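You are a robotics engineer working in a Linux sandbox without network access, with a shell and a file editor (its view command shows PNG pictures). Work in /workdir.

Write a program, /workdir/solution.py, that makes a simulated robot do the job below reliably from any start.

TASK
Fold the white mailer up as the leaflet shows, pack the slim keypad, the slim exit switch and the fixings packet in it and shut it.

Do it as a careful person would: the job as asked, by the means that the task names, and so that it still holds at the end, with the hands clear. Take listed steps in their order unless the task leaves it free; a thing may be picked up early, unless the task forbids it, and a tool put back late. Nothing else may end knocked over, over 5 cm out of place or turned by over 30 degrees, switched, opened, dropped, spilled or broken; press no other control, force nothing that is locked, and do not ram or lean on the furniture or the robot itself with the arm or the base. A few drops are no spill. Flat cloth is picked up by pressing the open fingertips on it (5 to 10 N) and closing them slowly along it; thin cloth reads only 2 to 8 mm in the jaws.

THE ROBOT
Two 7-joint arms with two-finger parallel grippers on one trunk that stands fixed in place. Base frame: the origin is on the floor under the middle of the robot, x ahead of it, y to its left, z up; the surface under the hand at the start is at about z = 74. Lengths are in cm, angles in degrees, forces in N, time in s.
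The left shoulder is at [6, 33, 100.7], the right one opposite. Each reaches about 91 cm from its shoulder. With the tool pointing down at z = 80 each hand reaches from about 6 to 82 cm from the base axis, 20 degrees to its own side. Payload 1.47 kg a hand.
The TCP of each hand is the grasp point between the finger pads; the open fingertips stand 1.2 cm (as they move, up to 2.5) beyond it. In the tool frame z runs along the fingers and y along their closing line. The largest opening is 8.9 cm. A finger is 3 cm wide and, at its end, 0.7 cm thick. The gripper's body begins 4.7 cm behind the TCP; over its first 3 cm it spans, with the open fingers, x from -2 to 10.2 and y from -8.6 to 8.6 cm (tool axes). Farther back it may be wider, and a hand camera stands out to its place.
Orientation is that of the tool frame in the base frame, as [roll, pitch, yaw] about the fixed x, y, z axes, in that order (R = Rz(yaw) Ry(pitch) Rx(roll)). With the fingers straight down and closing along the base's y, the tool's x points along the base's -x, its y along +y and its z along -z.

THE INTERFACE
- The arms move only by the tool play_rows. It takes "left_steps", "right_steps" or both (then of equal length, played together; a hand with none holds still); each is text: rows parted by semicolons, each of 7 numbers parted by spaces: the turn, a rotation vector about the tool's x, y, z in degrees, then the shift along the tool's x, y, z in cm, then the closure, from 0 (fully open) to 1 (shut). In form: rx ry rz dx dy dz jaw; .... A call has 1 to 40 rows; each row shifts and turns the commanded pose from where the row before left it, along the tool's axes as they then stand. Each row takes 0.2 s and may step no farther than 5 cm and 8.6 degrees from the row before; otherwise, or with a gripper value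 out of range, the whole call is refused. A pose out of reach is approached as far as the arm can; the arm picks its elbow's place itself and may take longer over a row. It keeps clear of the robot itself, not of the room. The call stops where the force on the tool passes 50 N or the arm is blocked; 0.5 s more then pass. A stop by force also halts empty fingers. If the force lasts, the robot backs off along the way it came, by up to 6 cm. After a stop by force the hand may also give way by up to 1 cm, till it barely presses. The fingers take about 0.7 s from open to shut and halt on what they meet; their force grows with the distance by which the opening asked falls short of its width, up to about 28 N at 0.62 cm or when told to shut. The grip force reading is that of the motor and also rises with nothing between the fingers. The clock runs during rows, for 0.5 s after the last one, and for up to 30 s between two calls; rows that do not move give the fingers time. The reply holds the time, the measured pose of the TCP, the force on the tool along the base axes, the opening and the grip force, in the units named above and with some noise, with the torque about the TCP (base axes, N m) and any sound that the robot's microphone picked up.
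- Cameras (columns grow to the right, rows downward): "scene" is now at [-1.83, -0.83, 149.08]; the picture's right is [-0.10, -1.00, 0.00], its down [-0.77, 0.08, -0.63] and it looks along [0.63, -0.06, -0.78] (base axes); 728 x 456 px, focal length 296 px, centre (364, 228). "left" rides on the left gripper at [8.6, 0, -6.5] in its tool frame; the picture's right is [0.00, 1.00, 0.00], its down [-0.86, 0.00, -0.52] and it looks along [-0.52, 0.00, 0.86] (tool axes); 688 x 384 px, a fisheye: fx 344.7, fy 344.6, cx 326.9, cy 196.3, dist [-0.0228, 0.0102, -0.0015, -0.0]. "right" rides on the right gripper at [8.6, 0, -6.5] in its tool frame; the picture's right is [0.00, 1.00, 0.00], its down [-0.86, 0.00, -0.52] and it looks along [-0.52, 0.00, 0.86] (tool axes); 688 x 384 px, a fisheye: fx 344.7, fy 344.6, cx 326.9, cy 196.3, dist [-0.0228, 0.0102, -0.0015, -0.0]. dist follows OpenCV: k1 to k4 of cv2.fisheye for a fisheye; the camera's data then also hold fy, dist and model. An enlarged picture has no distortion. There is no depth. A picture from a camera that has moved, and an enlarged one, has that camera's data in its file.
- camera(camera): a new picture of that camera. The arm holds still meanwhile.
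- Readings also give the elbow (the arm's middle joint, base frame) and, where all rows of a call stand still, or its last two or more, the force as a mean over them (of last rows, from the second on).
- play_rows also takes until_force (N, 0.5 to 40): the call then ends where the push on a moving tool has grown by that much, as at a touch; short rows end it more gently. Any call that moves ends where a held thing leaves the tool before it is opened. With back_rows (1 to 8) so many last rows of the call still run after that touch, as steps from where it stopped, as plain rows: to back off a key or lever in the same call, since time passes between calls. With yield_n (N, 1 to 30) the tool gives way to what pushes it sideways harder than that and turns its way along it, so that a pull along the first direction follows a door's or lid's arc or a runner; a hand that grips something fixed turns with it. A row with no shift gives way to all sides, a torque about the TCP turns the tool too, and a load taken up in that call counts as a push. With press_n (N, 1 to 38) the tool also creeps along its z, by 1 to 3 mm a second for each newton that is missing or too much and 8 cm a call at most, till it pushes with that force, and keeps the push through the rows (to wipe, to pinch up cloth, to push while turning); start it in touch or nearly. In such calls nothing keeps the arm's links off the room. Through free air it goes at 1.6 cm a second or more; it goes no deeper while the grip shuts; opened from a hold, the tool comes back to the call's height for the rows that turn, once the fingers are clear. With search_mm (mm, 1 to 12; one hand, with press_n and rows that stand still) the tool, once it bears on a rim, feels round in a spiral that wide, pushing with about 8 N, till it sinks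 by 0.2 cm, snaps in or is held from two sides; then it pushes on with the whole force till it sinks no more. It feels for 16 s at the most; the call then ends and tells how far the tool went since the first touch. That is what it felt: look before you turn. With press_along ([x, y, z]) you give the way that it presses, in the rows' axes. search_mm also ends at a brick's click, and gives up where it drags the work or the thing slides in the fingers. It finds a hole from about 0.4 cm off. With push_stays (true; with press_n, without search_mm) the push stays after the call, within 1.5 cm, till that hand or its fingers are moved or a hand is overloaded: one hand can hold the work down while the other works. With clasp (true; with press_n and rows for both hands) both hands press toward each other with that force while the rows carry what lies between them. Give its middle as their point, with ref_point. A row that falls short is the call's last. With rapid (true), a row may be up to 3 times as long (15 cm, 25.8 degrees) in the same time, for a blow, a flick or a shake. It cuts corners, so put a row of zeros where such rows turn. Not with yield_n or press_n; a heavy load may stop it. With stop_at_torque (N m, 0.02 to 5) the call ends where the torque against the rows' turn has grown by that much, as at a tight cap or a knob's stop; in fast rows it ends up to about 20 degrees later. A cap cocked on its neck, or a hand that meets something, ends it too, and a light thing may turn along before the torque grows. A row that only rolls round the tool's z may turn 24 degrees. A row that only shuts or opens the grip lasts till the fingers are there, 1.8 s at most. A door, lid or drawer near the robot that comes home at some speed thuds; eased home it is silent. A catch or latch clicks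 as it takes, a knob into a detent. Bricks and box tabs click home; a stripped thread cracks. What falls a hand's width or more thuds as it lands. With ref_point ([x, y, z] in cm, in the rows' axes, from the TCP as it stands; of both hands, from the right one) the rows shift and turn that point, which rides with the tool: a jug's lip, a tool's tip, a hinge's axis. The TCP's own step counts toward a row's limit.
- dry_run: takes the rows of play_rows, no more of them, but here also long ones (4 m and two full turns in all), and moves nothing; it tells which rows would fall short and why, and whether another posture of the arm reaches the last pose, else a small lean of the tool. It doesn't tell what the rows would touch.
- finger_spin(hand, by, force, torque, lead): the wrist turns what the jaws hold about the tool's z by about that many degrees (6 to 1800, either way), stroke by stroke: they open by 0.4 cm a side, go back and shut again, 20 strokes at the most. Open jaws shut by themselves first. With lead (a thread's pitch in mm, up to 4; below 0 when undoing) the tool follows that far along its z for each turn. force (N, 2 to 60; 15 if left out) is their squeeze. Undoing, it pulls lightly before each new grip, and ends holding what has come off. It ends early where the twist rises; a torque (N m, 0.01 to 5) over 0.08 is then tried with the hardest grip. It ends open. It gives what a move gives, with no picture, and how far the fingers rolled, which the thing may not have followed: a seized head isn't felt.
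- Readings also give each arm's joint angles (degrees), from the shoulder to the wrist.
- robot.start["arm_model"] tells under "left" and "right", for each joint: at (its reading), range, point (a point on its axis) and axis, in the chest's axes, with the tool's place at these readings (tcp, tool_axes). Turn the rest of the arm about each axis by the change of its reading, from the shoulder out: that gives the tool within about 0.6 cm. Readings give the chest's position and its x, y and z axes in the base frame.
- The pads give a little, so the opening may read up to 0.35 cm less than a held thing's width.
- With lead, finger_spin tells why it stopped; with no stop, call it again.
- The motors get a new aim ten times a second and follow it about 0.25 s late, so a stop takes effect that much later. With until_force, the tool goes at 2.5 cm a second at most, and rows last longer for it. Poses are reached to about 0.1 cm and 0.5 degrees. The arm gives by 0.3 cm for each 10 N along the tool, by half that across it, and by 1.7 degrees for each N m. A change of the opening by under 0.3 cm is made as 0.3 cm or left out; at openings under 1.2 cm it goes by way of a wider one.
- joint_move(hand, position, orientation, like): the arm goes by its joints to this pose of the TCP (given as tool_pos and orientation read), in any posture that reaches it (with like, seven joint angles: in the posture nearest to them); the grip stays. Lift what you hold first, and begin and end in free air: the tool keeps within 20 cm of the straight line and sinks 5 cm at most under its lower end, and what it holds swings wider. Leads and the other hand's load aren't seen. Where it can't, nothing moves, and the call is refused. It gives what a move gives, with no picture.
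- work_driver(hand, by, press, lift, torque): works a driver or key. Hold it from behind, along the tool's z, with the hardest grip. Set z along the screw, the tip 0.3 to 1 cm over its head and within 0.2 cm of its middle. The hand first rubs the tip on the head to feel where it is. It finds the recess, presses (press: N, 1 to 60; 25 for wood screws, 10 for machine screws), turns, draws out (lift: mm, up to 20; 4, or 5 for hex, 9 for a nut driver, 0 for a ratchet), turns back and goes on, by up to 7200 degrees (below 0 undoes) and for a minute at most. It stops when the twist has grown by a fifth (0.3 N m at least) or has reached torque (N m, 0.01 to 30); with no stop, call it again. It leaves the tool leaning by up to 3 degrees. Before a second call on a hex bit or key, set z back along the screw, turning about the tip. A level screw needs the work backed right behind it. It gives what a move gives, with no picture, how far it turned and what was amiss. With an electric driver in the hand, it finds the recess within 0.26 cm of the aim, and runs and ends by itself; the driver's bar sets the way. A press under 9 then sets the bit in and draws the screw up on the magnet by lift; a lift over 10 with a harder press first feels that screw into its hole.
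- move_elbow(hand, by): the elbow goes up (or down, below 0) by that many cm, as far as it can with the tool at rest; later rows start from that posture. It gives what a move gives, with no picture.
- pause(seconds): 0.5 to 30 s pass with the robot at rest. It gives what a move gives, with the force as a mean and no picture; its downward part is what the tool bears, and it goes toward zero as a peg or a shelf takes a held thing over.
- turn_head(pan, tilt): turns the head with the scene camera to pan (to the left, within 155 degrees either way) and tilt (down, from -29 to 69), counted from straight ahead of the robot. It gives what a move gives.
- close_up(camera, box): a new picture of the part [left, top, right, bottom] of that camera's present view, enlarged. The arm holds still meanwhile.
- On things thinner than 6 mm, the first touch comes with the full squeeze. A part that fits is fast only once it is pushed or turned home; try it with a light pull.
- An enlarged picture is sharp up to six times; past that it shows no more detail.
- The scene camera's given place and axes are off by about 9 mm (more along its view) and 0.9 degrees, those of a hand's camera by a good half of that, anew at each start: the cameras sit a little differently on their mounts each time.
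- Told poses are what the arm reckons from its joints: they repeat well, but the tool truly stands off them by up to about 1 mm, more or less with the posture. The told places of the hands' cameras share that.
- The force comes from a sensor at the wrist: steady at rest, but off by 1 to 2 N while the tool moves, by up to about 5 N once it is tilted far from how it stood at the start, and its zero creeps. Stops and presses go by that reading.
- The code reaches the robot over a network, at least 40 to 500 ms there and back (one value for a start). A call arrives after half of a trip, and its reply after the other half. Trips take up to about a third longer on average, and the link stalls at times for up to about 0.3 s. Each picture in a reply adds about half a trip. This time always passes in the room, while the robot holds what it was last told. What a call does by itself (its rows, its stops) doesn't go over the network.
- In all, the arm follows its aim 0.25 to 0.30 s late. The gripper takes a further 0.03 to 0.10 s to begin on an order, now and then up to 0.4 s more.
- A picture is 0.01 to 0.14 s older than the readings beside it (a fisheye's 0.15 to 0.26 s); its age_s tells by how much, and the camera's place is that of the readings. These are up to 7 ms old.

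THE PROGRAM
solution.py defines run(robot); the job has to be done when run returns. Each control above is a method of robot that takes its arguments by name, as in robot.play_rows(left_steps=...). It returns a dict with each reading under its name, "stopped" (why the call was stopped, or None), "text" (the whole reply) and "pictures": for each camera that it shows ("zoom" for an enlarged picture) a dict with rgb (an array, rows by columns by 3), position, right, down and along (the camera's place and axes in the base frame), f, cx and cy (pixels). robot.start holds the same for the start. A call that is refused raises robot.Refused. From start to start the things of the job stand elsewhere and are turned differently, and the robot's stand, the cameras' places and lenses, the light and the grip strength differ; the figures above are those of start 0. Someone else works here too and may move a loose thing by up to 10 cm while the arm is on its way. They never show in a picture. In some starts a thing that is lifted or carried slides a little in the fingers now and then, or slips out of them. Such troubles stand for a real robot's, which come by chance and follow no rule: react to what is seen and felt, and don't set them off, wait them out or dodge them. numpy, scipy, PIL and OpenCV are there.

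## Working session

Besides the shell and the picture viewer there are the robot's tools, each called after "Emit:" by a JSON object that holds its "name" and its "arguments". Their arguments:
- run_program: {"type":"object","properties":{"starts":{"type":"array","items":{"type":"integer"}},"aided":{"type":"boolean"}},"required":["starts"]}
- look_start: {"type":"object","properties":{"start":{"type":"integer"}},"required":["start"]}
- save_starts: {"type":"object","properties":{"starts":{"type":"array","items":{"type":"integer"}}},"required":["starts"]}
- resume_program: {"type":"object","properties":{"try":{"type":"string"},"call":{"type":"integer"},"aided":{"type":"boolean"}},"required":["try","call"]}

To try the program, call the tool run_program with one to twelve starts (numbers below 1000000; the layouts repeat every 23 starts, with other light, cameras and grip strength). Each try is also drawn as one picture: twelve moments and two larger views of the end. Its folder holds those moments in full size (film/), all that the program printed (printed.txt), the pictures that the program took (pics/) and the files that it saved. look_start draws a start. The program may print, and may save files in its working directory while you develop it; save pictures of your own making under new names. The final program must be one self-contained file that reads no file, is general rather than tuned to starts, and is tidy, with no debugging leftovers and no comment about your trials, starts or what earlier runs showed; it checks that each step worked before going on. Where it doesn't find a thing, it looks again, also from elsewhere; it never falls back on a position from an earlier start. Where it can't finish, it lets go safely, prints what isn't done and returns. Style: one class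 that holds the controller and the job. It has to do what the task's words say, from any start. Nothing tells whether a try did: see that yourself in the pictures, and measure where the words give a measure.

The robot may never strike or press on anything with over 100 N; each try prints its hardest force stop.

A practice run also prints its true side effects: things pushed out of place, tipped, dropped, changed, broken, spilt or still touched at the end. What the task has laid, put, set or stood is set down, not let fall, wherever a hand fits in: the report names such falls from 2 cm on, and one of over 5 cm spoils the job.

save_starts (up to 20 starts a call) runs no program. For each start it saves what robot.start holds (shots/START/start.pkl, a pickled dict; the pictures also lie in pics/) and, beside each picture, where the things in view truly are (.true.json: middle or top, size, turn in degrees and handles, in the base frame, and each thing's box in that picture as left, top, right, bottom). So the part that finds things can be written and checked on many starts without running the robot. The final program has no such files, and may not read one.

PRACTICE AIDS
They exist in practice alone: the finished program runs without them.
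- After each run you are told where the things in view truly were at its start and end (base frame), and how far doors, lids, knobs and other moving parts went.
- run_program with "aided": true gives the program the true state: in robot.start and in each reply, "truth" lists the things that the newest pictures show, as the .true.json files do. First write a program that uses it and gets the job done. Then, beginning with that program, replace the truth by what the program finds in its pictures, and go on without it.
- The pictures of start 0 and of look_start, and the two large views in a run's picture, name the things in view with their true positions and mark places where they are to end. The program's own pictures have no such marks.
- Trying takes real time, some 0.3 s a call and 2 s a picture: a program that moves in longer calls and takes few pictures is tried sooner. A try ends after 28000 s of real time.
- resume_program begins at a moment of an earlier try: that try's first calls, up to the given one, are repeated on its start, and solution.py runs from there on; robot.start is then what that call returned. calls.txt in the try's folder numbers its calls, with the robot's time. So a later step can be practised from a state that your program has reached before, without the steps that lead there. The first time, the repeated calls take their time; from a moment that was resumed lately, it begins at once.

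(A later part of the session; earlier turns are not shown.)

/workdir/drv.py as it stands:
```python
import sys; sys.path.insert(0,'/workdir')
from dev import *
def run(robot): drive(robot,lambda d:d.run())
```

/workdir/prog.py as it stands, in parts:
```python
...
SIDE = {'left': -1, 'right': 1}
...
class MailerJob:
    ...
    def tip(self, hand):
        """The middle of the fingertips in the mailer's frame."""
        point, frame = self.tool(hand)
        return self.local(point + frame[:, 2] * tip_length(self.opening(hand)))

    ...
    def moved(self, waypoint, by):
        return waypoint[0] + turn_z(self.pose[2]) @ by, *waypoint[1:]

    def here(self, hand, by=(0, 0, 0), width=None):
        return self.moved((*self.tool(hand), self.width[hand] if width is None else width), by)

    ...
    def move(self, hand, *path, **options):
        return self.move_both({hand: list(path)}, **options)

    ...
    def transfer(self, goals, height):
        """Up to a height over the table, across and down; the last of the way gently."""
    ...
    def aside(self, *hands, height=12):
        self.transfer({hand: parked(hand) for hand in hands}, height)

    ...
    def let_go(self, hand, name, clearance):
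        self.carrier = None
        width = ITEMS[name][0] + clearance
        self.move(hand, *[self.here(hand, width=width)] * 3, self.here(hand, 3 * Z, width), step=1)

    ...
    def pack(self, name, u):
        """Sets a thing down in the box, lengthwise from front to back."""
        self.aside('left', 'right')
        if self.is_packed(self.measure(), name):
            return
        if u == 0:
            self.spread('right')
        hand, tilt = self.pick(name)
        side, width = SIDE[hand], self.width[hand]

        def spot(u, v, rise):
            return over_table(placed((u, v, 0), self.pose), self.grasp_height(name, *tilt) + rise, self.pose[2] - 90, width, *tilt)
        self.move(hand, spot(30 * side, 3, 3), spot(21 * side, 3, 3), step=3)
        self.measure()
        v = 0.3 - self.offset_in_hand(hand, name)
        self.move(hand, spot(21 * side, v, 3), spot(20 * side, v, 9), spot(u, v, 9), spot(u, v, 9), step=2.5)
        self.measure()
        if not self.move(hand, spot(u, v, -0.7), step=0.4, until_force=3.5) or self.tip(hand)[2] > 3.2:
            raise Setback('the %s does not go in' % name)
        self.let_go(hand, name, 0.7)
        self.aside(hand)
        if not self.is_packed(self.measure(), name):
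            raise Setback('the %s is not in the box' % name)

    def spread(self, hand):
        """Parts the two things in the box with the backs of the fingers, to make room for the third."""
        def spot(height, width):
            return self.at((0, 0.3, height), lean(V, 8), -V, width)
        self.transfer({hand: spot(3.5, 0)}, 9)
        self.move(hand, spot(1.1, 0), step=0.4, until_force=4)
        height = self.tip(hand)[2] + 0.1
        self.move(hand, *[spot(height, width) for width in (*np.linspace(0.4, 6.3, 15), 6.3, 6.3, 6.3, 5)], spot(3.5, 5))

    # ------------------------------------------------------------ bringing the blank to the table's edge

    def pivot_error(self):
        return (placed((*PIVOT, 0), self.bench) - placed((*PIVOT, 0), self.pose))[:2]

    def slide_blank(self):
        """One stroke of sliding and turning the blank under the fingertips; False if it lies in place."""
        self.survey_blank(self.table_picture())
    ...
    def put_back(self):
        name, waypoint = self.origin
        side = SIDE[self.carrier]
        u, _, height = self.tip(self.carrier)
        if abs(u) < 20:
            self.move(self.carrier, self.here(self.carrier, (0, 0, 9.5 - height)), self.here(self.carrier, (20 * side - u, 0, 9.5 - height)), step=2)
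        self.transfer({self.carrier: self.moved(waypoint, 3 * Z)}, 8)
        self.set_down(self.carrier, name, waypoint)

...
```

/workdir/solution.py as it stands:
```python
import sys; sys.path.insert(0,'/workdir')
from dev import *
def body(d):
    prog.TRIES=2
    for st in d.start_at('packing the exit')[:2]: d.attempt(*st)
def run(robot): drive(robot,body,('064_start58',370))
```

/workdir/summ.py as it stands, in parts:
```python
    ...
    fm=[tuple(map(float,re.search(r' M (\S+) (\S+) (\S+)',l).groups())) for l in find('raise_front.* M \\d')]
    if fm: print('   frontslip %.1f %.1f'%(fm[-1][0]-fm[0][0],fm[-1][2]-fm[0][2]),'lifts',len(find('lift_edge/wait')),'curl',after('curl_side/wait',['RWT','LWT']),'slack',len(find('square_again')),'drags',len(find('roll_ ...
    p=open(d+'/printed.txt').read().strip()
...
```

```bash
cd /workdir && python3 - <<'E'
s=open('prog.py').read()
def rep(a,b,n=1):
    global s
    assert s.count(a)==n,(a,s.count(a))
    s=s.replace(a,b)
rep('''        self.transfer({hand: spot(3.5, 0)}, 9)
''','''        self.move(hand, self.moved(spot(12, 0), 22 * SIDE[hand] * U))
        self.transfer({hand: spot(3.5, 0)}, 9)
''')
rep('''        self.move(hand, *[spot(height, width) for width in (*np.linspace(0.4, 6.3, 15), 6.3, 6.3, 6.3, 5)], spot(3.5, 5))
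''','''        self.move(hand, *[spot(height, width) for width in (*np.linspace(0.4, 6.3, 15), 6.3, 6.3, 6.3, 5)], spot(3.5, 5))
        self.leave_box(hand)

    def leave_box(self, hand):
        """Up over the rim and out to the hand's side, in front of the lid's wing."""
        u, _, height = self.tip(hand)
        rise = Z * max(0, 9.5 - height)
        self.move(hand, self.here(hand, rise), self.here(hand, rise + (21 * SIDE[hand] - u) * U), step=2.5)
''')
rep('''        self.let_go(hand, name, 0.7)
        self.aside(hand)
''','''        self.let_go(hand, name, 0.7)
        self.leave_box(hand)
        self.aside(hand)
''')
rep('''        side = SIDE[self.carrier]
        u, _, height = self.tip(self.carrier)
        if abs(u) < 20:
            self.move(self.carrier, self.here(self.carrier, (0, 0, 9.5 - height)), self.here(self.carrier, (20 * side - u, 0, 9.5 - height)), step=2)
''','''        if abs(self.tip(self.carrier)[0]) < 20:
            self.leave_box(self.carrier)
''')
open('prog.py','w').write(s)
E
cp drv.py solution.py; sed -i 's/draw_near\/touch/drag\/touch/' summ.py
```

```text
(no output)
```

Emit:
{"name": "run_program", "arguments": {"starts": [60,51,61,34,44,49,50,52,53], "aided": true}}

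```text
start 60: the program ran to its end; ended at 1140 s after 447 calls; force stops 1, the hardest at 56 N; side effects: none; picture: runs/066_start60/film.png
truly, at the start (base frame, cm): white mailer middle [55.3, -2.8, 74.1], turned -114.0 degrees; slim keypad middle [55.0, 27.3, 74.8], turned -140.0 degrees; white mailer inside top [55.7, -3.0, 74.3], turned -114.0 degrees; slim exit switch middle [45.3, -37.6, 74.8], turned -140.0 degrees; fixings packet middle [87.2, -21.6, 74.8], turned 126.0 degrees; white mailer right inner wall middle [47.0, -21.1, 74.1], turned to 0.0 degrees (shut 90.0, open 0.0); white mailer right wall top middle [48.4, -18.1, 74.1], turned to 0.0 degrees (shut 90.0, open 0.0); white mailer left front ear middle [52.3, 12.5, 74.1], turned to -0.0 degrees (shut 90.0, open 0.0); white mailer right front ear middle [41.8, -10.7, 74.1], turned to -0.0 degrees (shut 90.0, open 0.0); white mailer right outer wall middle [49.8, -15.0, 74.1], turned to 0.0 degrees (shut 90.0, open 0.0); white mailer front wall middle [47.0, 1.0, 74.1], turned to 0.0 degrees (shut 90.0, open 0.0); white mailer right back ear middle [58.3, -18.2, 74.1], turned to 0.0 degrees (shut 90.0, open 0.0); white mailer left outer wall middle [60.9, 9.4, 74.1], turned to 0.0 degrees (shut 90.0, open 0.0); white mailer left wall top middle [62.3, 12.5, 74.1], turned to 0.0 degrees (shut 90.0, open 0.0); white mailer left inner wall middle [63.7, 15.5, 74.1], turned to 0.0 degrees (shut 90.0, open 0.0); white mailer right lid wing middle [67.3, -20.9, 74.1], turned to 0.0 degrees (shut 90.0, open 0.0)
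truly, at the end (base frame, cm): white mailer middle [43.9, -8.1, 74.1], turned -95.0 degrees; slim keypad middle [44.9, -2.6, 75.1], turned 85.0 degrees; white mailer right wall top middle [43.1, -18.1, 80.3], turned to 86.5 degrees (shut 90.0, open 0.0); white mailer right lid wing middle [43.1, -17.3, 77.8], turned to 89.0 degrees (shut 90.0, open 0.0); white mailer right outer wall middle [43.0, -18.4, 77.2], turned to 89.6 degrees (shut 90.0, open 0.0); white mailer right inner wall middle [43.1, -17.7, 77.3], turned to 92.8 degrees (shut 90.0, open 0.0); white mailer right back ear middle [46.4, -18.4, 77.0], turned to 89.6 degrees (shut 90.0, open 0.0); white mailer lid middle [43.9, -8.1, 80.0], turned to 90.8 degrees (shut 90.0, open 0.0); white mailer left wall top middle [44.7, 1.9, 80.2], turned to 92.8 degrees (shut 90.0, open 0.0); white mailer front wall middle [37.7, -7.6, 77.2], turned to 89.1 degrees (shut 90.0, open 0.0); white mailer tuck flap middle [38.0, -7.7, 77.1], turned to 88.8 degrees (shut 90.0, open 0.0); white mailer left outer wall middle [44.7, 2.2, 77.2], turned to 89.6 degrees (shut 90.0, open 0.0); white mailer back wall middle [50.0, -8.6, 77.2], turned to 91.2 degrees (shut 90.0, open 0.0); white mailer left lid wing middle [44.6, 1.1, 77.8], turned to 89.0 degrees (shut 90.0, open 0.0); white mailer left inner wall middle [44.7, 1.5, 77.2], turned to 86.5 degrees (shut 90.0, open 0.0)
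truly, parts that move: white mailer right inner wall turns from 90 (shut) to 0 (open) degrees: 0 at the start, 0 to 108.6 on the way, 92.8 at the end; white mailer right wall top turns from 90 (shut) to 0 (open) degrees: 0 at the start, 0 to 95.1 on the way, 86.5 at the end; white mailer left front ear turns from 90 (shut) to 0 (open) degrees: -0 at the start, -0 to 146.4 on the way, 89.5 at the end; white mailer right front ear turns from 90 (shut) to 0 (open) degrees: -0 at the start, -0 to 143.1 on the way, 89.5 at the end; white mailer right outer wall turns from 90 (shut) to 0 (open) degrees: 0 at the start, 0 to 90.4 on the way, 89.6 at the end; white mailer front wall turns from 90 (shut) to 0 (open) degrees: 0 at the start, 0 to 130.3 on the way, 89.1 at the end; white mailer right back ear turns from 90 (shut) to 0 (open) degrees: 0 at the start, -1.2 to 140.8 on the way, 89.6 at the end; white mailer left outer wall turns from 90 (shut) to 0 (open) degrees: 0 at the start, -1.7 to 90.5 on the way, 89.6 at the end
Setback in rolling the right side in: stopped in row 9 (right hand): the force on the tool passed its limit at 56 N (the readings are from after the stop); the commanded pose is now the measured one.
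The mailer is folded, packed and shut.

start 51: the program ran to its end; ended at 1098 s after 448 calls; force stops 0; side effects: none; picture: runs/066_start51/film.png
truly, at the start (base frame, cm): white mailer middle [50.2, 2.5, 74.1], turned -69.0 degrees; slim keypad middle [52.2, 30.3, 74.8], turned 30.0 degrees; white mailer inside top [50.5, 2.6, 74.3], turned -69.0 degrees; slim exit switch middle [80.6, -24.2, 74.8], turned 37.0 degrees; fixings packet middle [65.4, -24.8, 74.8], turned -4.0 degrees; white mailer right front ear middle [46.3, -12.7, 74.1], turned to -0.0 degrees (shut 90.0, open 0.0); white mailer left outer wall middle [45.4, 15.0, 74.1], turned to 0.0 degrees (shut 90.0, open 0.0); white mailer left wall top middle [44.1, 18.1, 74.1], turned to 0.0 degrees (shut 90.0, open 0.0); white mailer left inner wall middle [42.9, 21.2, 74.1], turned to 0.0 degrees (shut 90.0, open 0.0); white mailer left front ear middle [37.1, 11.1, 74.1], turned to -0.0 degrees (shut 90.0, open 0.0); white mailer right wall top middle [56.2, -13.2, 74.1], turned to 0.0 degrees (shut 90.0, open 0.0); white mailer right outer wall middle [55.0, -10.0, 74.1], turned to 0.0 degrees (shut 90.0, open 0.0); white mailer right inner wall middle [57.4, -16.3, 74.1], turned to 0.0 degrees (shut 90.0, open 0.0); white mailer left back ear middle [54.1, 17.6, 74.1], turned to 0.0 degrees (shut 90.0, open 0.0); white mailer front wall middle [41.6, -0.8, 74.1], turned to 0.0 degrees (shut 90.0, open 0.0); white mailer back wall middle [58.8, 5.8, 74.1], turned to -0.0 degrees (shut 90.0, open 0.0)
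truly, at the end (base frame, cm): white mailer middle [44.4, -7.3, 74.1], turned -88.0 degrees; slim keypad middle [44.8, -1.6, 75.1], turned -89.0 degrees; white mailer right wall top middle [44.7, -17.3, 80.3], turned to 89.8 degrees (shut 90.0, open 0.0); white mailer right lid wing middle [44.7, -16.5, 77.8], turned to 89.0 degrees (shut 90.0, open 0.0); white mailer right outer wall middle [44.7, -17.6, 77.2], turned to 89.5 degrees (shut 90.0, open 0.0); white mailer right inner wall middle [44.7, -16.9, 77.3], turned to 89.5 degrees (shut 90.0, open 0.0); white mailer right back ear middle [48.1, -17.2, 77.0], turned to 89.6 degrees (shut 90.0, open 0.0); white mailer lid middle [44.4, -7.3, 80.1], turned to 90.3 degrees (shut 90.0, open 0.0); white mailer left wall top middle [44.0, 2.7, 80.2], turned to 93.3 degrees (shut 90.0, open 0.0); white mailer tuck flap middle [38.5, -7.5, 77.2], turned to 89.3 degrees (shut 90.0, open 0.0); white mailer front wall middle [38.2, -7.5, 77.2], turned to 89.1 degrees (shut 90.0, open 0.0); white mailer left outer wall middle [44.0, 3.1, 77.2], turned to 89.6 degrees (shut 90.0, open 0.0); white mailer back wall middle [50.4, -7.1, 77.2], turned to 91.2 degrees (shut 90.0, open 0.0); white mailer left lid wing middle [44.0, 1.9, 77.8], turned to 89.0 degrees (shut 90.0, open 0.0)
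truly, parts that move: white mailer right front ear turns from 90 (shut) to 0 (open) degrees: -0 at the start, -0 to 144.7 on the way, 89.5 at the end; white mailer left outer wall turns from 90 (shut) to 0 (open) degrees: 0 at the start, -2.7 to 90.5 on the way, 89.6 at the end; white mailer left wall top turns from 90 (shut) to 0 (open) degrees: 0 at the start, -0.1 to 98.8 on the way, 93.3 at the end; white mailer left inner wall turns from 90 (shut) to 0 (open) degrees: 0 at the start, 0 to 106.6 on the way, 86 at the end; white mailer left front ear turns from 90 (shut) to 0 (open) degrees: -0 at the start, -0 to 145.1 on the way, 89.5 at the end; white mailer right wall top turns from 90 (shut) to 0 (open) degrees: 0 at the start, -0.1 to 98.7 on the way, 89.8 at the end; white mailer right outer wall turns from 90 (shut) to 0 (open) degrees: 0 at the start, 0 to 90.4 on the way, 89.5 at the end; white mailer right inner wall turns from 90 (shut) to 0 (open) degrees: 0 at the start, 0 to 108.1 on the way, 89.5 at the end
Setback in packing the exit switch: the fingers came down on the exit switch.
The mailer is folded, packed and shut.

start 61: the program ran to its end; ended at 1047 s after 430 calls; force stops 0; side effects: none; picture: runs/066_start61/film.png
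truly, at the start (base frame, cm): white mailer middle [56.8, -1.1, 74.1], turned -119.0 degrees; slim keypad middle [69.3, 35.6, 74.8], turned 148.0 degrees; white mailer inside top [57.2, -1.3, 74.3], turned -119.0 degrees; slim exit switch middle [68.1, -32.3, 74.8], turned 52.0 degrees; fixings packet middle [54.1, -36.7, 74.8], turned 67.0 degrees; white mailer left front ear middle [55.0, 14.4, 74.1], turned to -0.0 degrees (shut 90.0, open 0.0); white mailer front wall middle [48.8, 3.3, 74.1], turned to 0.0 degrees (shut 90.0, open 0.0); white mailer left outer wall middle [63.3, 10.6, 74.1], turned to 0.0 degrees (shut 90.0, open 0.0); white mailer left wall top middle [64.9, 13.6, 74.1], turned to 0.0 degrees (shut 90.0, open 0.0); white mailer right front ear middle [42.8, -8.0, 74.1], turned to -0.0 degrees (shut 90.0, open 0.0); white mailer right inner wall middle [47.2, -18.8, 74.1], turned to 0.0 degrees (shut 90.0, open 0.0); white mailer right wall top middle [48.8, -15.9, 74.1], turned to 0.0 degrees (shut 90.0, open 0.0); white mailer left inner wall middle [66.5, 16.5, 74.1], turned to 0.0 degrees (shut 90.0, open 0.0); white mailer right outer wall middle [50.4, -12.9, 74.1], turned to 0.0 degrees (shut 90.0, open 0.0); white mailer right back ear middle [58.7, -16.7, 74.1], turned to 0.0 degrees (shut 90.0, open 0.0); white mailer left back ear middle [70.9, 5.7, 74.1], turned to 0.0 degrees (shut 90.0, open 0.0)
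truly, at the end (base frame, cm): white mailer middle [49.1, -7.4, 74.1], turned -93.0 degrees; slim keypad middle [49.8, -1.1, 75.1], turned 87.0 degrees; white mailer right wall top middle [48.5, -17.5, 80.2], turned to 92.6 degrees (shut 90.0, open 0.0); white mailer right lid wing middle [48.5, -16.7, 77.8], turned to 89.4 degrees (shut 90.0, open 0.0); white mailer right outer wall middle [48.5, -17.8, 77.2], turned to 89.6 degrees (shut 90.0, open 0.0); white mailer right inner wall middle [48.5, -17.1, 77.2], turned to 86.7 degrees (shut 90.0, open 0.0); white mailer right back ear middle [51.9, -17.6, 77.0], turned to 89.6 degrees (shut 90.0, open 0.0); white mailer lid middle [49.1, -7.5, 80.1], turned to 90.5 degrees (shut 90.0, open 0.0); white mailer tuck flap middle [43.2, -7.1, 77.2], turned to 89.2 degrees (shut 90.0, open 0.0); white mailer front wall middle [42.9, -7.1, 77.2], turned to 89.1 degrees (shut 90.0, open 0.0); white mailer left wall top middle [49.6, 2.6, 80.2], turned to 93.4 degrees (shut 90.0, open 0.0); white mailer left outer wall middle [49.6, 2.9, 77.2], turned to 89.6 degrees (shut 90.0, open 0.0); white mailer back wall middle [55.1, -7.8, 77.2], turned to 91.2 degrees (shut 90.0, open 0.0); white mailer left lid wing middle [49.5, 1.8, 77.8], turned to 89.0 degrees (shut 90.0, open 0.0); white mailer left inner wall middle [49.6, 2.2, 77.2], turned to 85.9 degrees (shut 90.0, open 0.0)
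truly, parts that move: white mailer left front ear turns from 90 (shut) to 0 (open) degrees: -0 at the start, -0 to 143.8 on the way, 89.5 at the end; white mailer front wall turns from 90 (shut) to 0 (open) degrees: 0 at the start, 0 to 132.7 on the way, 89.1 at the end; white mailer left outer wall turns from 90 (shut) to 0 (open) degrees: 0 at the start, -3.5 to 90.4 on the way, 89.6 at the end; white mailer left wall top turns from 90 (shut) to 0 (open) degrees: 0 at the start, -0.1 to 98.9 on the way, 93.4 at the end; white mailer right front ear turns from 90 (shut) to 0 (open) degrees: -0 at the start, -0 to 146.1 on the way, 89.5 at the end; white mailer right inner wall turns from 90 (shut) to 0 (open) degrees: 0 at the start, 0 to 108 on the way, 86.7 at the end; white mailer right wall top turns from 90 (shut) to 0 (open) degrees: 0 at the start, 0 to 99.1 on the way, 92.6 at the end; white mailer left inner wall turns from 90 (shut) to 0 (open) degrees: 0 at the start, 0 to 99 on the way, 85.9 at the end
The mailer is folded, packed and shut.

start 34: the program ran to its end; ended at 1202 s after 445 calls; force stops 0; side effects: none; picture: runs/066_start34/film.png
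truly, at the start (base frame, cm): white mailer middle [48.9, 3.2, 74.1], turned -101.0 degrees; slim keypad middle [64.9, 29.3, 74.8], turned 49.0 degrees; white mailer inside top [49.3, 3.1, 74.3], turned -101.0 degrees; slim exit switch middle [63.3, -27.9, 74.8], turned -65.0 degrees; fixings packet middle [66.7, -18.9, 74.8], turned -84.0 degrees; white mailer right inner wall middle [45.1, -16.5, 74.1], turned to 0.0 degrees (shut 90.0, open 0.0); white mailer right wall top middle [45.7, -13.3, 74.1], turned to 0.0 degrees (shut 90.0, open 0.0); white mailer right back ear middle [55.4, -11.0, 74.1], turned to 0.0 degrees (shut 90.0, open 0.0); white mailer right outer wall middle [46.3, -9.9, 74.1], turned to 0.0 degrees (shut 90.0, open 0.0); white mailer right lid wing middle [64.7, -11.5, 74.1], turned to 0.0 degrees (shut 90.0, open 0.0); white mailer left front ear middle [42.4, 17.4, 74.1], turned to -0.0 degrees (shut 90.0, open 0.0); white mailer left outer wall middle [51.4, 16.4, 74.1], turned to 0.0 degrees (shut 90.0, open 0.0); white mailer left wall top middle [52.1, 19.7, 74.1], turned to 0.0 degrees (shut 90.0, open 0.0); white mailer front wall middle [39.9, 5.0, 74.1], turned to 0.0 degrees (shut 90.0, open 0.0); white mailer left inner wall middle [52.7, 23.0, 74.1], turned to 0.0 degrees (shut 90.0, open 0.0); white mailer right front ear middle [37.6, -7.6, 74.1], turned to -0.0 degrees (shut 90.0, open 0.0)
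truly, at the end (base frame, cm): white mailer middle [44.5, -6.2, 74.1], turned -92.0 degrees; slim keypad middle [45.3, -0.1, 75.1], turned -92.0 degrees; white mailer right wall top middle [44.0, -16.3, 80.2], turned to 92.0 degrees (shut 90.0, open 0.0); white mailer right lid wing middle [44.0, -15.5, 77.8], turned to 89.0 degrees (shut 90.0, open 0.0); white mailer right outer wall middle [44.0, -16.6, 77.2], turned to 89.6 degrees (shut 90.0, open 0.0); white mailer right inner wall middle [44.0, -15.9, 77.2], turned to 87.3 degrees (shut 90.0, open 0.0); white mailer right back ear middle [47.4, -16.4, 77.0], turned to 89.6 degrees (shut 90.0, open 0.0); white mailer lid middle [44.5, -6.2, 80.1], turned to 90.4 degrees (shut 90.0, open 0.0); white mailer left wall top middle [44.9, 3.8, 80.2], turned to 92.9 degrees (shut 90.0, open 0.0); white mailer tuck flap middle [38.6, -6.0, 77.2], turned to 89.2 degrees (shut 90.0, open 0.0); white mailer front wall middle [38.3, -6.0, 77.2], turned to 89.1 degrees (shut 90.0, open 0.0); white mailer left outer wall middle [44.9, 4.1, 77.2], turned to 89.6 degrees (shut 90.0, open 0.0); white mailer back wall middle [50.5, -6.5, 77.2], turned to 91.2 degrees (shut 90.0, open 0.0); white mailer left lid wing middle [44.8, 3.0, 77.8], turned to 89.0 degrees (shut 90.0, open 0.0); white mailer left inner wall middle [44.9, 3.4, 77.2], turned to 86.5 degrees (shut 90.0, open 0.0)
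truly, parts that move: white mailer right inner wall turns from 90 (shut) to 0 (open) degrees: 0 at the start, 0 to 103.3 on the way, 87.3 at the end; white mailer right wall top turns from 90 (shut) to 0 (open) degrees: 0 at the start, -0.1 to 99.3 on the way, 92 at the end; white mailer right back ear turns from 90 (shut) to 0 (open) degrees: 0 at the start, -1.1 to 141.9 on the way, 89.6 at the end; white mailer right outer wall turns from 90 (shut) to 0 (open) degrees: 0 at the start, 0 to 90.4 on the way, 89.6 at the end; white mailer right lid wing turns from 90 (shut) to 0 (open) degrees: 0 at the start, -1.5 to 150.9 on the way, 89 at the end; white mailer left front ear turns from 90 (shut) to 0 (open) degrees: -0 at the start, -0 to 143.7 on the way, 89.5 at the end; white mailer left outer wall turns from 90 (shut) to 0 (open) degrees: 0 at the start, -2.6 to 90.5 on the way, 89.6 at the end; white mailer left wall top turns from 90 (shut) to 0 (open) degrees: 0 at the start, -0.1 to 99.2 on the way, 92.9 at the end
Setback in packing the exit switch: the fingers came down on the exit switch.
The mailer is folded, packed and shut.

start 44: the program ran to its end; ended at 1144 s after 463 calls; force stops 0; side effects: none; picture: runs/066_start44/film.png
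truly, at the start (base frame, cm): white mailer middle [56.2, -2.8, 74.1], turned -114.0 degrees; slim keypad middle [72.4, 41.2, 74.8], turned 179.0 degrees; white mailer inside top [56.6, -3.0, 74.3], turned -114.0 degrees; slim exit switch middle [70.0, -30.4, 74.8], turned -72.0 degrees; fixings packet middle [50.3, -34.6, 74.8], turned -61.0 degrees; white mailer left front ear middle [53.0, 12.5, 74.1], turned to -0.0 degrees (shut 90.0, open 0.0); white mailer front wall middle [47.8, 0.9, 74.1], turned to 0.0 degrees (shut 90.0, open 0.0); white mailer right inner wall middle [48.1, -21.2, 74.1], turned to 0.0 degrees (shut 90.0, open 0.0); white mailer right wall top middle [49.4, -18.2, 74.1], turned to 0.0 degrees (shut 90.0, open 0.0); white mailer left outer wall middle [61.6, 9.4, 74.1], turned to 0.0 degrees (shut 90.0, open 0.0); white mailer right front ear middle [42.8, -10.8, 74.1], turned to -0.0 degrees (shut 90.0, open 0.0); white mailer right outer wall middle [50.8, -15.1, 74.1], turned to 0.0 degrees (shut 90.0, open 0.0); white mailer left wall top middle [63.0, 12.5, 74.1], turned to 0.0 degrees (shut 90.0, open 0.0); white mailer left inner wall middle [64.3, 15.6, 74.1], turned to 0.0 degrees (shut 90.0, open 0.0); white mailer right back ear middle [59.4, -18.1, 74.1], turned to 0.0 degrees (shut 90.0, open 0.0); white mailer left back ear middle [69.6, 5.2, 74.1], turned to 0.0 degrees (shut 90.0, open 0.0)
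truly, at the end (base frame, cm): white mailer middle [44.1, -7.0, 74.1], turned -93.0 degrees; slim keypad middle [44.9, -0.9, 75.1], turned 87.0 degrees; white mailer right wall top middle [43.6, -17.0, 80.3], turned to 90.0 degrees (shut 90.0, open 0.0); white mailer right lid wing middle [43.6, -16.3, 77.8], turned to 89.0 degrees (shut 90.0, open 0.0); white mailer right outer wall middle [43.6, -17.4, 77.2], turned to 89.5 degrees (shut 90.0, open 0.0); white mailer right inner wall middle [43.6, -16.7, 77.2], turned to 89.3 degrees (shut 90.0, open 0.0); white mailer right back ear middle [46.9, -17.2, 77.0], turned to 89.6 degrees (shut 90.0, open 0.0); white mailer lid middle [44.1, -7.0, 80.0], turned to 90.7 degrees (shut 90.0, open 0.0); white mailer left wall top middle [44.6, 3.0, 80.2], turned to 92.8 degrees (shut 90.0, open 0.0); white mailer front wall middle [37.9, -6.7, 77.2], turned to 89.1 degrees (shut 90.0, open 0.0); white mailer tuck flap middle [38.2, -6.7, 77.1], turned to 88.9 degrees (shut 90.0, open 0.0); white mailer left outer wall middle [44.6, 3.3, 77.2], turned to 89.6 degrees (shut 90.0, open 0.0); white mailer back wall middle [50.2, -7.4, 77.2], turned to 91.2 degrees (shut 90.0, open 0.0); white mailer left lid wing middle [44.6, 2.2, 77.8], turned to 89.0 degrees (shut 90.0, open 0.0); white mailer left inner wall middle [44.6, 2.6, 77.2], turned to 86.5 degrees (shut 90.0, open 0.0)
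truly, parts that move: white mailer left front ear turns from 90 (shut) to 0 (open) degrees: -0 at the start, -0 to 143 on the way, 89.9 at the end; white mailer front wall turns from 90 (shut) to 0 (open) degrees: 0 at the start, 0 to 131.7 on the way, 89.1 at the end; white mailer right inner wall turns from 90 (shut) to 0 (open) degrees: 0 at the start, 0 to 108.6 on the way, 89.3 at the end; white mailer right wall top turns from 90 (shut) to 0 (open) degrees: 0 at the start, 0 to 96 on the way, 90 at the end; white mailer left outer wall turns from 90 (shut) to 0 (open) degrees: 0 at the start, -1.3 to 90.5 on the way, 89.6 at the end; white mailer right front ear turns from 90 (shut) to 0 (open) degrees: -0 at the start, -0 to 143.8 on the way, 89.5 at the end; white mailer right outer wall turns from 90 (shut) to 0 (open) degrees: 0 at the start, 0 to 90.4 on the way, 89.5 at the end; white mailer left wall top turns from 90 (shut) to 0 (open) degrees: 0 at the start, -0.1 to 99 on the way, 92.8 at the end
Setback in laying out the blank: the exit switch is not in the fingers.
While drawing back: a pose is out of reach.
The mailer is folded, packed and shut.

start 49: the program ran to its end; ended at 3 s after 2 calls; force stops 0; side effects: none; picture: runs/066_start49/film.png
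truly, at the start (base frame, cm): white mailer middle [50.3, 5.3, 74.1], turned -122.0 degrees; slim keypad middle [56.1, 40.3, 74.8], turned 53.0 degrees; white mailer inside top [50.6, 5.1, 74.3], turned -122.0 degrees; slim exit switch middle [51.1, -28.6, 74.8], turned -105.0 degrees; fixings packet middle [65.3, -25.5, 74.8], turned 5.0 degrees; white mailer right inner wall middle [39.7, -11.8, 74.1], turned to 0.0 degrees (shut 90.0, open 0.0); white mailer right wall top middle [41.4, -9.0, 74.1], turned to 0.0 degrees (shut 90.0, open 0.0); white mailer right back ear middle [51.3, -10.3, 74.1], turned to 0.0 degrees (shut 90.0, open 0.0); white mailer right outer wall middle [43.2, -6.1, 74.1], turned to 0.0 degrees (shut 90.0, open 0.0); white mailer left front ear middle [49.3, 20.9, 74.1], turned to -0.0 degrees (shut 90.0, open 0.0); white mailer front wall middle [42.5, 10.1, 74.1], turned to 0.0 degrees (shut 90.0, open 0.0); white mailer right lid wing middle [59.8, -14.1, 74.1], turned to 0.0 degrees (shut 90.0, open 0.0); white mailer left outer wall middle [57.3, 16.7, 74.1], turned to 0.0 degrees (shut 90.0, open 0.0); white mailer right front ear middle [35.9, -0.8, 74.1], turned to -0.0 degrees (shut 90.0, open 0.0); white mailer left wall top middle [59.1, 19.6, 74.1], turned to 0.0 degrees (shut 90.0, open 0.0); white mailer left inner wall middle [60.9, 22.4, 74.1], turned to 0.0 degrees (shut 90.0, open 0.0)
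truly, at the end (base frame, cm): white mailer middle [50.3, 5.3, 74.1], turned -122.0 degrees; slim keypad middle [56.1, 40.3, 74.8], turned 53.0 degrees; white mailer inside top [50.6, 5.1, 74.3], turned -122.0 degrees; slim exit switch middle [51.1, -28.6, 74.8], turned -105.0 degrees; fixings packet middle [65.3, -25.5, 74.8], turned 5.0 degrees; white mailer right inner wall middle [39.7, -11.8, 74.1], turned to 0.0 degrees (shut 90.0, open 0.0); white mailer right wall top middle [41.4, -9.0, 74.1], turned to 0.0 degrees (shut 90.0, open 0.0); white mailer right back ear middle [51.3, -10.3, 74.1], turned to 0.0 degrees (shut 90.0, open 0.0); white mailer right outer wall middle [43.2, -6.1, 74.1], turned to 0.0 degrees (shut 90.0, open 0.0); white mailer right lid wing middle [59.8, -14.1, 74.1], turned to 0.0 degrees (shut 90.0, open 0.0); white mailer right front ear middle [35.9, -0.8, 74.1], turned to -0.0 degrees (shut 90.0, open 0.0); white mailer back wall middle [58.1, 0.4, 74.1], turned to -0.0 degrees (shut 90.0, open 0.0); white mailer left front ear middle [49.3, 20.9, 74.1], turned to -0.0 degrees (shut 90.0, open 0.0); white mailer lid middle [65.8, -4.3, 74.1], turned to -0.0 degrees (shut 90.0, open 0.0); white mailer left inner wall middle [60.9, 22.4, 74.1], turned to 0.0 degrees (shut 90.0, open 0.0); white mailer front wall middle [42.5, 10.1, 74.1], turned to 0.0 degrees (shut 90.0, open 0.0)
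truly, parts that move: white mailer right inner wall turns from 90 (shut) to 0 (open) degrees: 0 at the start, 0 to 0 on the way, 0 at the end; white mailer right wall top turns from 90 (shut) to 0 (open) degrees: 0 at the start, 0 to 0 on the way, 0 at the end; white mailer right back ear turns from 90 (shut) to 0 (open) degrees: 0 at the start, 0 to 0 on the way, 0 at the end; white mailer right outer wall turns from 90 (shut) to 0 (open) degrees: 0 at the start, 0 to 0 on the way, 0 at the end; white mailer left front ear turns from 90 (shut) to 0 (open) degrees: -0 at the start, -0 to -0 on the way, -0 at the end; white mailer front wall turns from 90 (shut) to 0 (open) degrees: 0 at the start, 0 to 0 on the way, 0 at the end; white mailer right lid wing turns from 90 (shut) to 0 (open) degrees: 0 at the start, 0 to 0 on the way, 0 at the end; white mailer left outer wall turns from 90 (shut) to 0 (open) degrees: 0 at the start, 0 to 0 on the way, 0 at the end
FAILED Refused('it found no way there; nothing moved') _answer:53 < call:67 < call:15 < settle_posture:459 < run:1186 < <lambda>:3

start 50: the program ran to its end; ended at 1204 s after 524 calls; force stops 1, the hardest at 50 N; side effects: none; picture: runs/066_start50/film.png
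truly, at the start (base frame, cm): white mailer middle [52.4, -5.8, 74.1], turned -53.0 degrees; slim keypad middle [65.2, 32.7, 74.8], turned -139.0 degrees; white mailer inside top [52.7, -5.6, 74.3], turned -53.0 degrees; slim exit switch middle [53.7, -42.8, 74.8], turned 80.0 degrees; fixings packet middle [68.8, -33.7, 74.8], turned -17.0 degrees; white mailer left outer wall middle [44.3, 4.9, 74.1], turned to 0.0 degrees (shut 90.0, open 0.0); white mailer left wall top middle [42.3, 7.6, 74.1], turned to 0.0 degrees (shut 90.0, open 0.0); white mailer left inner wall middle [40.3, 10.2, 74.1], turned to 0.0 degrees (shut 90.0, open 0.0); white mailer left back ear middle [52.0, 9.8, 74.1], turned to 0.0 degrees (shut 90.0, open 0.0); white mailer left front ear middle [37.5, -1.1, 74.1], turned to -0.0 degrees (shut 90.0, open 0.0); white mailer back wall middle [59.8, -0.3, 74.1], turned to -0.0 degrees (shut 90.0, open 0.0); white mailer left lid wing middle [60.1, 14.4, 74.1], turned to 0.0 degrees (shut 90.0, open 0.0); white mailer front wall middle [45.1, -11.4, 74.1], turned to 0.0 degrees (shut 90.0, open 0.0); white mailer right front ear middle [52.8, -21.5, 74.1], turned to -0.0 degrees (shut 90.0, open 0.0); white mailer lid middle [67.0, 5.2, 74.1], turned to -0.0 degrees (shut 90.0, open 0.0); white mailer right outer wall middle [60.5, -16.5, 74.1], turned to 0.0 degrees (shut 90.0, open 0.0)
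truly, at the end (base frame, cm): white mailer middle [43.3, -8.3, 74.1], turned -90.0 degrees; slim keypad middle [43.9, -2.8, 75.1], turned 89.0 degrees; white mailer right wall top middle [43.3, -18.3, 80.3], turned to 89.8 degrees (shut 90.0, open 0.0); white mailer right lid wing middle [43.2, -17.6, 77.8], turned to 89.0 degrees (shut 90.0, open 0.0); white mailer right outer wall middle [43.3, -18.7, 77.2], turned to 89.5 degrees (shut 90.0, open 0.0); white mailer right inner wall middle [43.3, -18.0, 77.3], turned to 89.5 degrees (shut 90.0, open 0.0); white mailer right back ear middle [46.6, -18.3, 77.0], turned to 89.6 degrees (shut 90.0, open 0.0); white mailer lid middle [43.3, -8.3, 80.1], turned to 90.4 degrees (shut 90.0, open 0.0); white mailer left wall top middle [43.3, 1.7, 80.2], turned to 93.3 degrees (shut 90.0, open 0.0); white mailer tuck flap middle [37.4, -8.3, 77.2], turned to 89.2 degrees (shut 90.0, open 0.0); white mailer front wall middle [37.1, -8.3, 77.2], turned to 89.1 degrees (shut 90.0, open 0.0); white mailer left outer wall middle [43.3, 2.0, 77.2], turned to 89.6 degrees (shut 90.0, open 0.0); white mailer back wall middle [49.4, -8.3, 77.2], turned to 91.2 degrees (shut 90.0, open 0.0); white mailer left lid wing middle [43.3, 0.9, 77.8], turned to 89.0 degrees (shut 90.0, open 0.0); white mailer left inner wall middle [43.3, 1.3, 77.2], turned to 86.0 degrees (shut 90.0, open 0.0)
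truly, parts that move: white mailer left outer wall turns from 90 (shut) to 0 (open) degrees: 0 at the start, -4 to 90.5 on the way, 89.6 at the end; white mailer left wall top turns from 90 (shut) to 0 (open) degrees: 0 at the start, -0.3 to 99.4 on the way, 93.3 at the end; white mailer left inner wall turns from 90 (shut) to 0 (open) degrees: 0 at the start, 0 to 99.9 on the way, 86 at the end; white mailer left back ear turns from 90 (shut) to 0 (open) degrees: 0 at the start, -4.4 to 146 on the way, 89.6 at the end; white mailer left front ear turns from 90 (shut) to 0 (open) degrees: -0 at the start, -0 to 146.7 on the way, 89.5 at the end; white mailer back wall turns from 90 (shut) to 0 (open) degrees: -0 at the start, -0 to 128.3 on the way, 91.2 at the end; white mailer left lid wing turns from 90 (shut) to 0 (open) degrees: 0 at the start, 0 to 151.7 on the way, 89 at the end; white mailer front wall turns from 90 (shut) to 0 (open) degrees: 0 at the start, 0 to 132.6 on the way, 89.1 at the end
Setback in packing the keypad: the thing has slipped from the fingers.
Setback in packing the keypad: the thing has slipped from the fingers.
Setback in packing the fixings packet: stopped in row 23 (right hand): the force on the tool passed its limit at 50 N (the readings are from after the stop); the commanded pose is now the measured one.
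Setback in packing the fixings packet: the fixings packet is not in the fingers.
The mailer is folded, packed and shut.

start 52: the program ran to its end; ended at 1186 s after 451 calls; force stops 0; side effects: none; picture: runs/066_start52/film.png
truly, at the start (base frame, cm): white mailer middle [50.9, -9.3, 74.1], turned -79.0 degrees; slim keypad middle [55.9, 27.7, 74.8], turned -167.0 degrees; white mailer inside top [51.3, -9.2, 74.3], turned -79.0 degrees; slim exit switch middle [50.7, -37.0, 74.8], turned 119.0 degrees; fixings packet middle [77.4, -32.4, 74.8], turned -166.0 degrees; white mailer left inner wall middle [47.1, 10.5, 74.1], turned to 0.0 degrees (shut 90.0, open 0.0); white mailer left wall top middle [47.7, 7.2, 74.1], turned to 0.0 degrees (shut 90.0, open 0.0); white mailer left outer wall middle [48.4, 3.9, 74.1], turned to 0.0 degrees (shut 90.0, open 0.0); white mailer left back ear middle [57.4, 4.9, 74.1], turned to 0.0 degrees (shut 90.0, open 0.0); white mailer left front ear middle [39.6, 1.5, 74.1], turned to -0.0 degrees (shut 90.0, open 0.0); white mailer right front ear middle [44.4, -23.5, 74.1], turned to -0.0 degrees (shut 90.0, open 0.0); white mailer left lid wing middle [66.8, 5.4, 74.1], turned to 0.0 degrees (shut 90.0, open 0.0); white mailer back wall middle [60.0, -7.5, 74.1], turned to -0.0 degrees (shut 90.0, open 0.0); white mailer right wall top middle [54.1, -25.8, 74.1], turned to 0.0 degrees (shut 90.0, open 0.0); white mailer front wall middle [41.9, -11.0, 74.1], turned to 0.0 degrees (shut 90.0, open 0.0); white mailer right outer wall middle [53.5, -22.4, 74.1], turned to 0.0 degrees (shut 90.0, open 0.0)
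truly, at the end (base frame, cm): white mailer middle [44.2, -7.9, 74.1], turned -90.0 degrees; slim keypad middle [44.8, -1.7, 75.1], turned 90.0 degrees; white mailer right wall top middle [44.2, -17.9, 80.2], turned to 91.6 degrees (shut 90.0, open 0.0); white mailer right lid wing middle [44.2, -17.1, 77.8], turned to 89.0 degrees (shut 90.0, open 0.0); white mailer right outer wall middle [44.2, -18.2, 77.2], turned to 89.6 degrees (shut 90.0, open 0.0); white mailer right inner wall middle [44.2, -17.5, 77.2], turned to 87.7 degrees (shut 90.0, open 0.0); white mailer right back ear middle [47.6, -17.9, 77.0], turned to 89.6 degrees (shut 90.0, open 0.0); white mailer lid middle [44.2, -7.9, 80.0], turned to 90.7 degrees (shut 90.0, open 0.0); white mailer left wall top middle [44.2, 2.1, 80.2], turned to 92.7 degrees (shut 90.0, open 0.0); white mailer front wall middle [38.0, -7.9, 77.2], turned to 89.1 degrees (shut 90.0, open 0.0); white mailer tuck flap middle [38.3, -7.9, 77.1], turned to 88.9 degrees (shut 90.0, open 0.0); white mailer left outer wall middle [44.2, 2.5, 77.2], turned to 89.6 degrees (shut 90.0, open 0.0); white mailer back wall middle [50.3, -7.9, 77.2], turned to 91.2 degrees (shut 90.0, open 0.0); white mailer left lid wing middle [44.2, 1.4, 77.8], turned to 89.0 degrees (shut 90.0, open 0.0); white mailer left inner wall middle [44.2, 1.8, 77.2], turned to 86.6 degrees (shut 90.0, open 0.0)
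truly, parts that move: white mailer left inner wall turns from 90 (shut) to 0 (open) degrees: 0 at the start, 0 to 109 on the way, 86.6 at the end; white mailer left wall top turns from 90 (shut) to 0 (open) degrees: 0 at the start, -0.2 to 99.2 on the way, 92.7 at the end; white mailer left outer wall turns from 90 (shut) to 0 (open) degrees: 0 at the start, -3.7 to 90.4 on the way, 89.6 at the end; white mailer left back ear turns from 90 (shut) to 0 (open) degrees: 0 at the start, -4.3 to 142.6 on the way, 89.6 at the end; white mailer left front ear turns from 90 (shut) to 0 (open) degrees: -0 at the start, -0 to 145.4 on the way, 89.5 at the end; white mailer right front ear turns from 90 (shut) to 0 (open) degrees: -0 at the start, -0.7 to 144.9 on the way, 89.5 at the end; white mailer left lid wing turns from 90 (shut) to 0 (open) degrees: 0 at the start, 0 to 150 on the way, 89 at the end; white mailer back wall turns from 90 (shut) to 0 (open) degrees: -0 at the start, -0 to 128 on the way, 91.2 at the end
Setback in laying out the blank: the fixings packet is not in the fingers.
The mailer is folded, packed and shut.

start 53: the program ran to its end; ended at 1133 s after 424 calls; force stops 0; side effects: none; picture: runs/066_start53/film.png
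truly, at the start (base frame, cm): white mailer middle [49.7, 6.0, 74.1], turned -99.0 degrees; slim keypad middle [55.3, 40.3, 74.8], turned 38.0 degrees; white mailer inside top [50.1, 5.9, 74.3], turned -99.0 degrees; slim exit switch middle [56.6, -19.0, 74.8], turned -27.0 degrees; fixings packet middle [71.9, -17.5, 74.8], turned -33.0 degrees; white mailer left front ear middle [42.7, 20.0, 74.1], turned to -0.0 degrees (shut 90.0, open 0.0); white mailer left outer wall middle [51.7, 19.2, 74.1], turned to 0.0 degrees (shut 90.0, open 0.0); white mailer left wall top middle [52.3, 22.6, 74.1], turned to 0.0 degrees (shut 90.0, open 0.0); white mailer left inner wall middle [52.8, 25.9, 74.1], turned to 0.0 degrees (shut 90.0, open 0.0); white mailer right inner wall middle [46.7, -13.9, 74.1], turned to 0.0 degrees (shut 90.0, open 0.0); white mailer right wall top middle [47.2, -10.6, 74.1], turned to 0.0 degrees (shut 90.0, open 0.0); white mailer right outer wall middle [47.7, -7.2, 74.1], turned to 0.0 degrees (shut 90.0, open 0.0); white mailer front wall middle [40.7, 7.4, 74.1], turned to 0.0 degrees (shut 90.0, open 0.0); white mailer right front ear middle [38.8, -5.2, 74.1], turned to -0.0 degrees (shut 90.0, open 0.0); white mailer left back ear middle [60.6, 17.2, 74.1], turned to 0.0 degrees (shut 90.0, open 0.0); white mailer right back ear middle [56.8, -8.0, 74.1], turned to 0.0 degrees (shut 90.0, open 0.0)
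truly, at the end (base frame, cm): white mailer middle [44.2, -6.4, 74.1], turned -93.0 degrees; slim keypad middle [45.0, -0.2, 75.1], turned -93.0 degrees; white mailer right wall top middle [43.6, -16.4, 80.2], turned to 91.9 degrees (shut 90.0, open 0.0); white mailer right lid wing middle [43.6, -15.7, 77.8], turned to 89.0 degrees (shut 90.0, open 0.0); white mailer right outer wall middle [43.6, -16.8, 77.2], turned to 89.6 degrees (shut 90.0, open 0.0); white mailer right inner wall middle [43.6, -16.1, 77.2], turned to 87.4 degrees (shut 90.0, open 0.0); white mailer right back ear middle [47.0, -16.6, 77.0], turned to 89.6 degrees (shut 90.0, open 0.0); white mailer lid middle [44.2, -6.4, 80.1], turned to 90.5 degrees (shut 90.0, open 0.0); white mailer left wall top middle [44.7, 3.6, 80.2], turned to 92.8 degrees (shut 90.0, open 0.0); white mailer tuck flap middle [38.3, -6.1, 77.2], turned to 89.1 degrees (shut 90.0, open 0.0); white mailer front wall middle [38.0, -6.1, 77.2], turned to 89.1 degrees (shut 90.0, open 0.0); white mailer back wall middle [50.2, -6.8, 77.2], turned to 91.2 degrees (shut 90.0, open 0.0); white mailer left outer wall middle [44.7, 3.9, 77.2], turned to 89.6 degrees (shut 90.0, open 0.0); white mailer left lid wing middle [44.7, 2.8, 77.8], turned to 89.6 degrees (shut 90.0, open 0.0); white mailer left inner wall middle [44.7, 3.2, 77.2], turned to 86.6 degrees (shut 90.0, open 0.0)
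truly, parts that move: white mailer left front ear turns from 90 (shut) to 0 (open) degrees: -0 at the start, -0 to 143.8 on the way, 90 at the end; white mailer left outer wall turns from 90 (shut) to 0 (open) degrees: 0 at the start, -2.1 to 90.5 on the way, 89.6 at the end; white mailer left wall top turns from 90 (shut) to 0 (open) degrees: 0 at the start, -0.1 to 99 on the way, 92.8 at the end; white mailer left inner wall turns from 90 (shut) to 0 (open) degrees: 0 at the start, 0 to 109.6 on the way, 86.6 at the end; white mailer right inner wall turns from 90 (shut) to 0 (open) degrees: 0 at the start, 0 to 109.5 on the way, 87.4 at the end; white mailer right wall top turns from 90 (shut) to 0 (open) degrees: 0 at the start, -0.1 to 98.4 on the way, 91.9 at the end; white mailer right outer wall turns from 90 (shut) to 0 (open) degrees: 0 at the start, 0 to 90.4 on the way, 89.6 at the end; white mailer front wall turns from 90 (shut) to 0 (open) degrees: 0 at the start, 0 to 133.1 on the way, 89.1 at the end
The mailer is folded, packed and shut.
```

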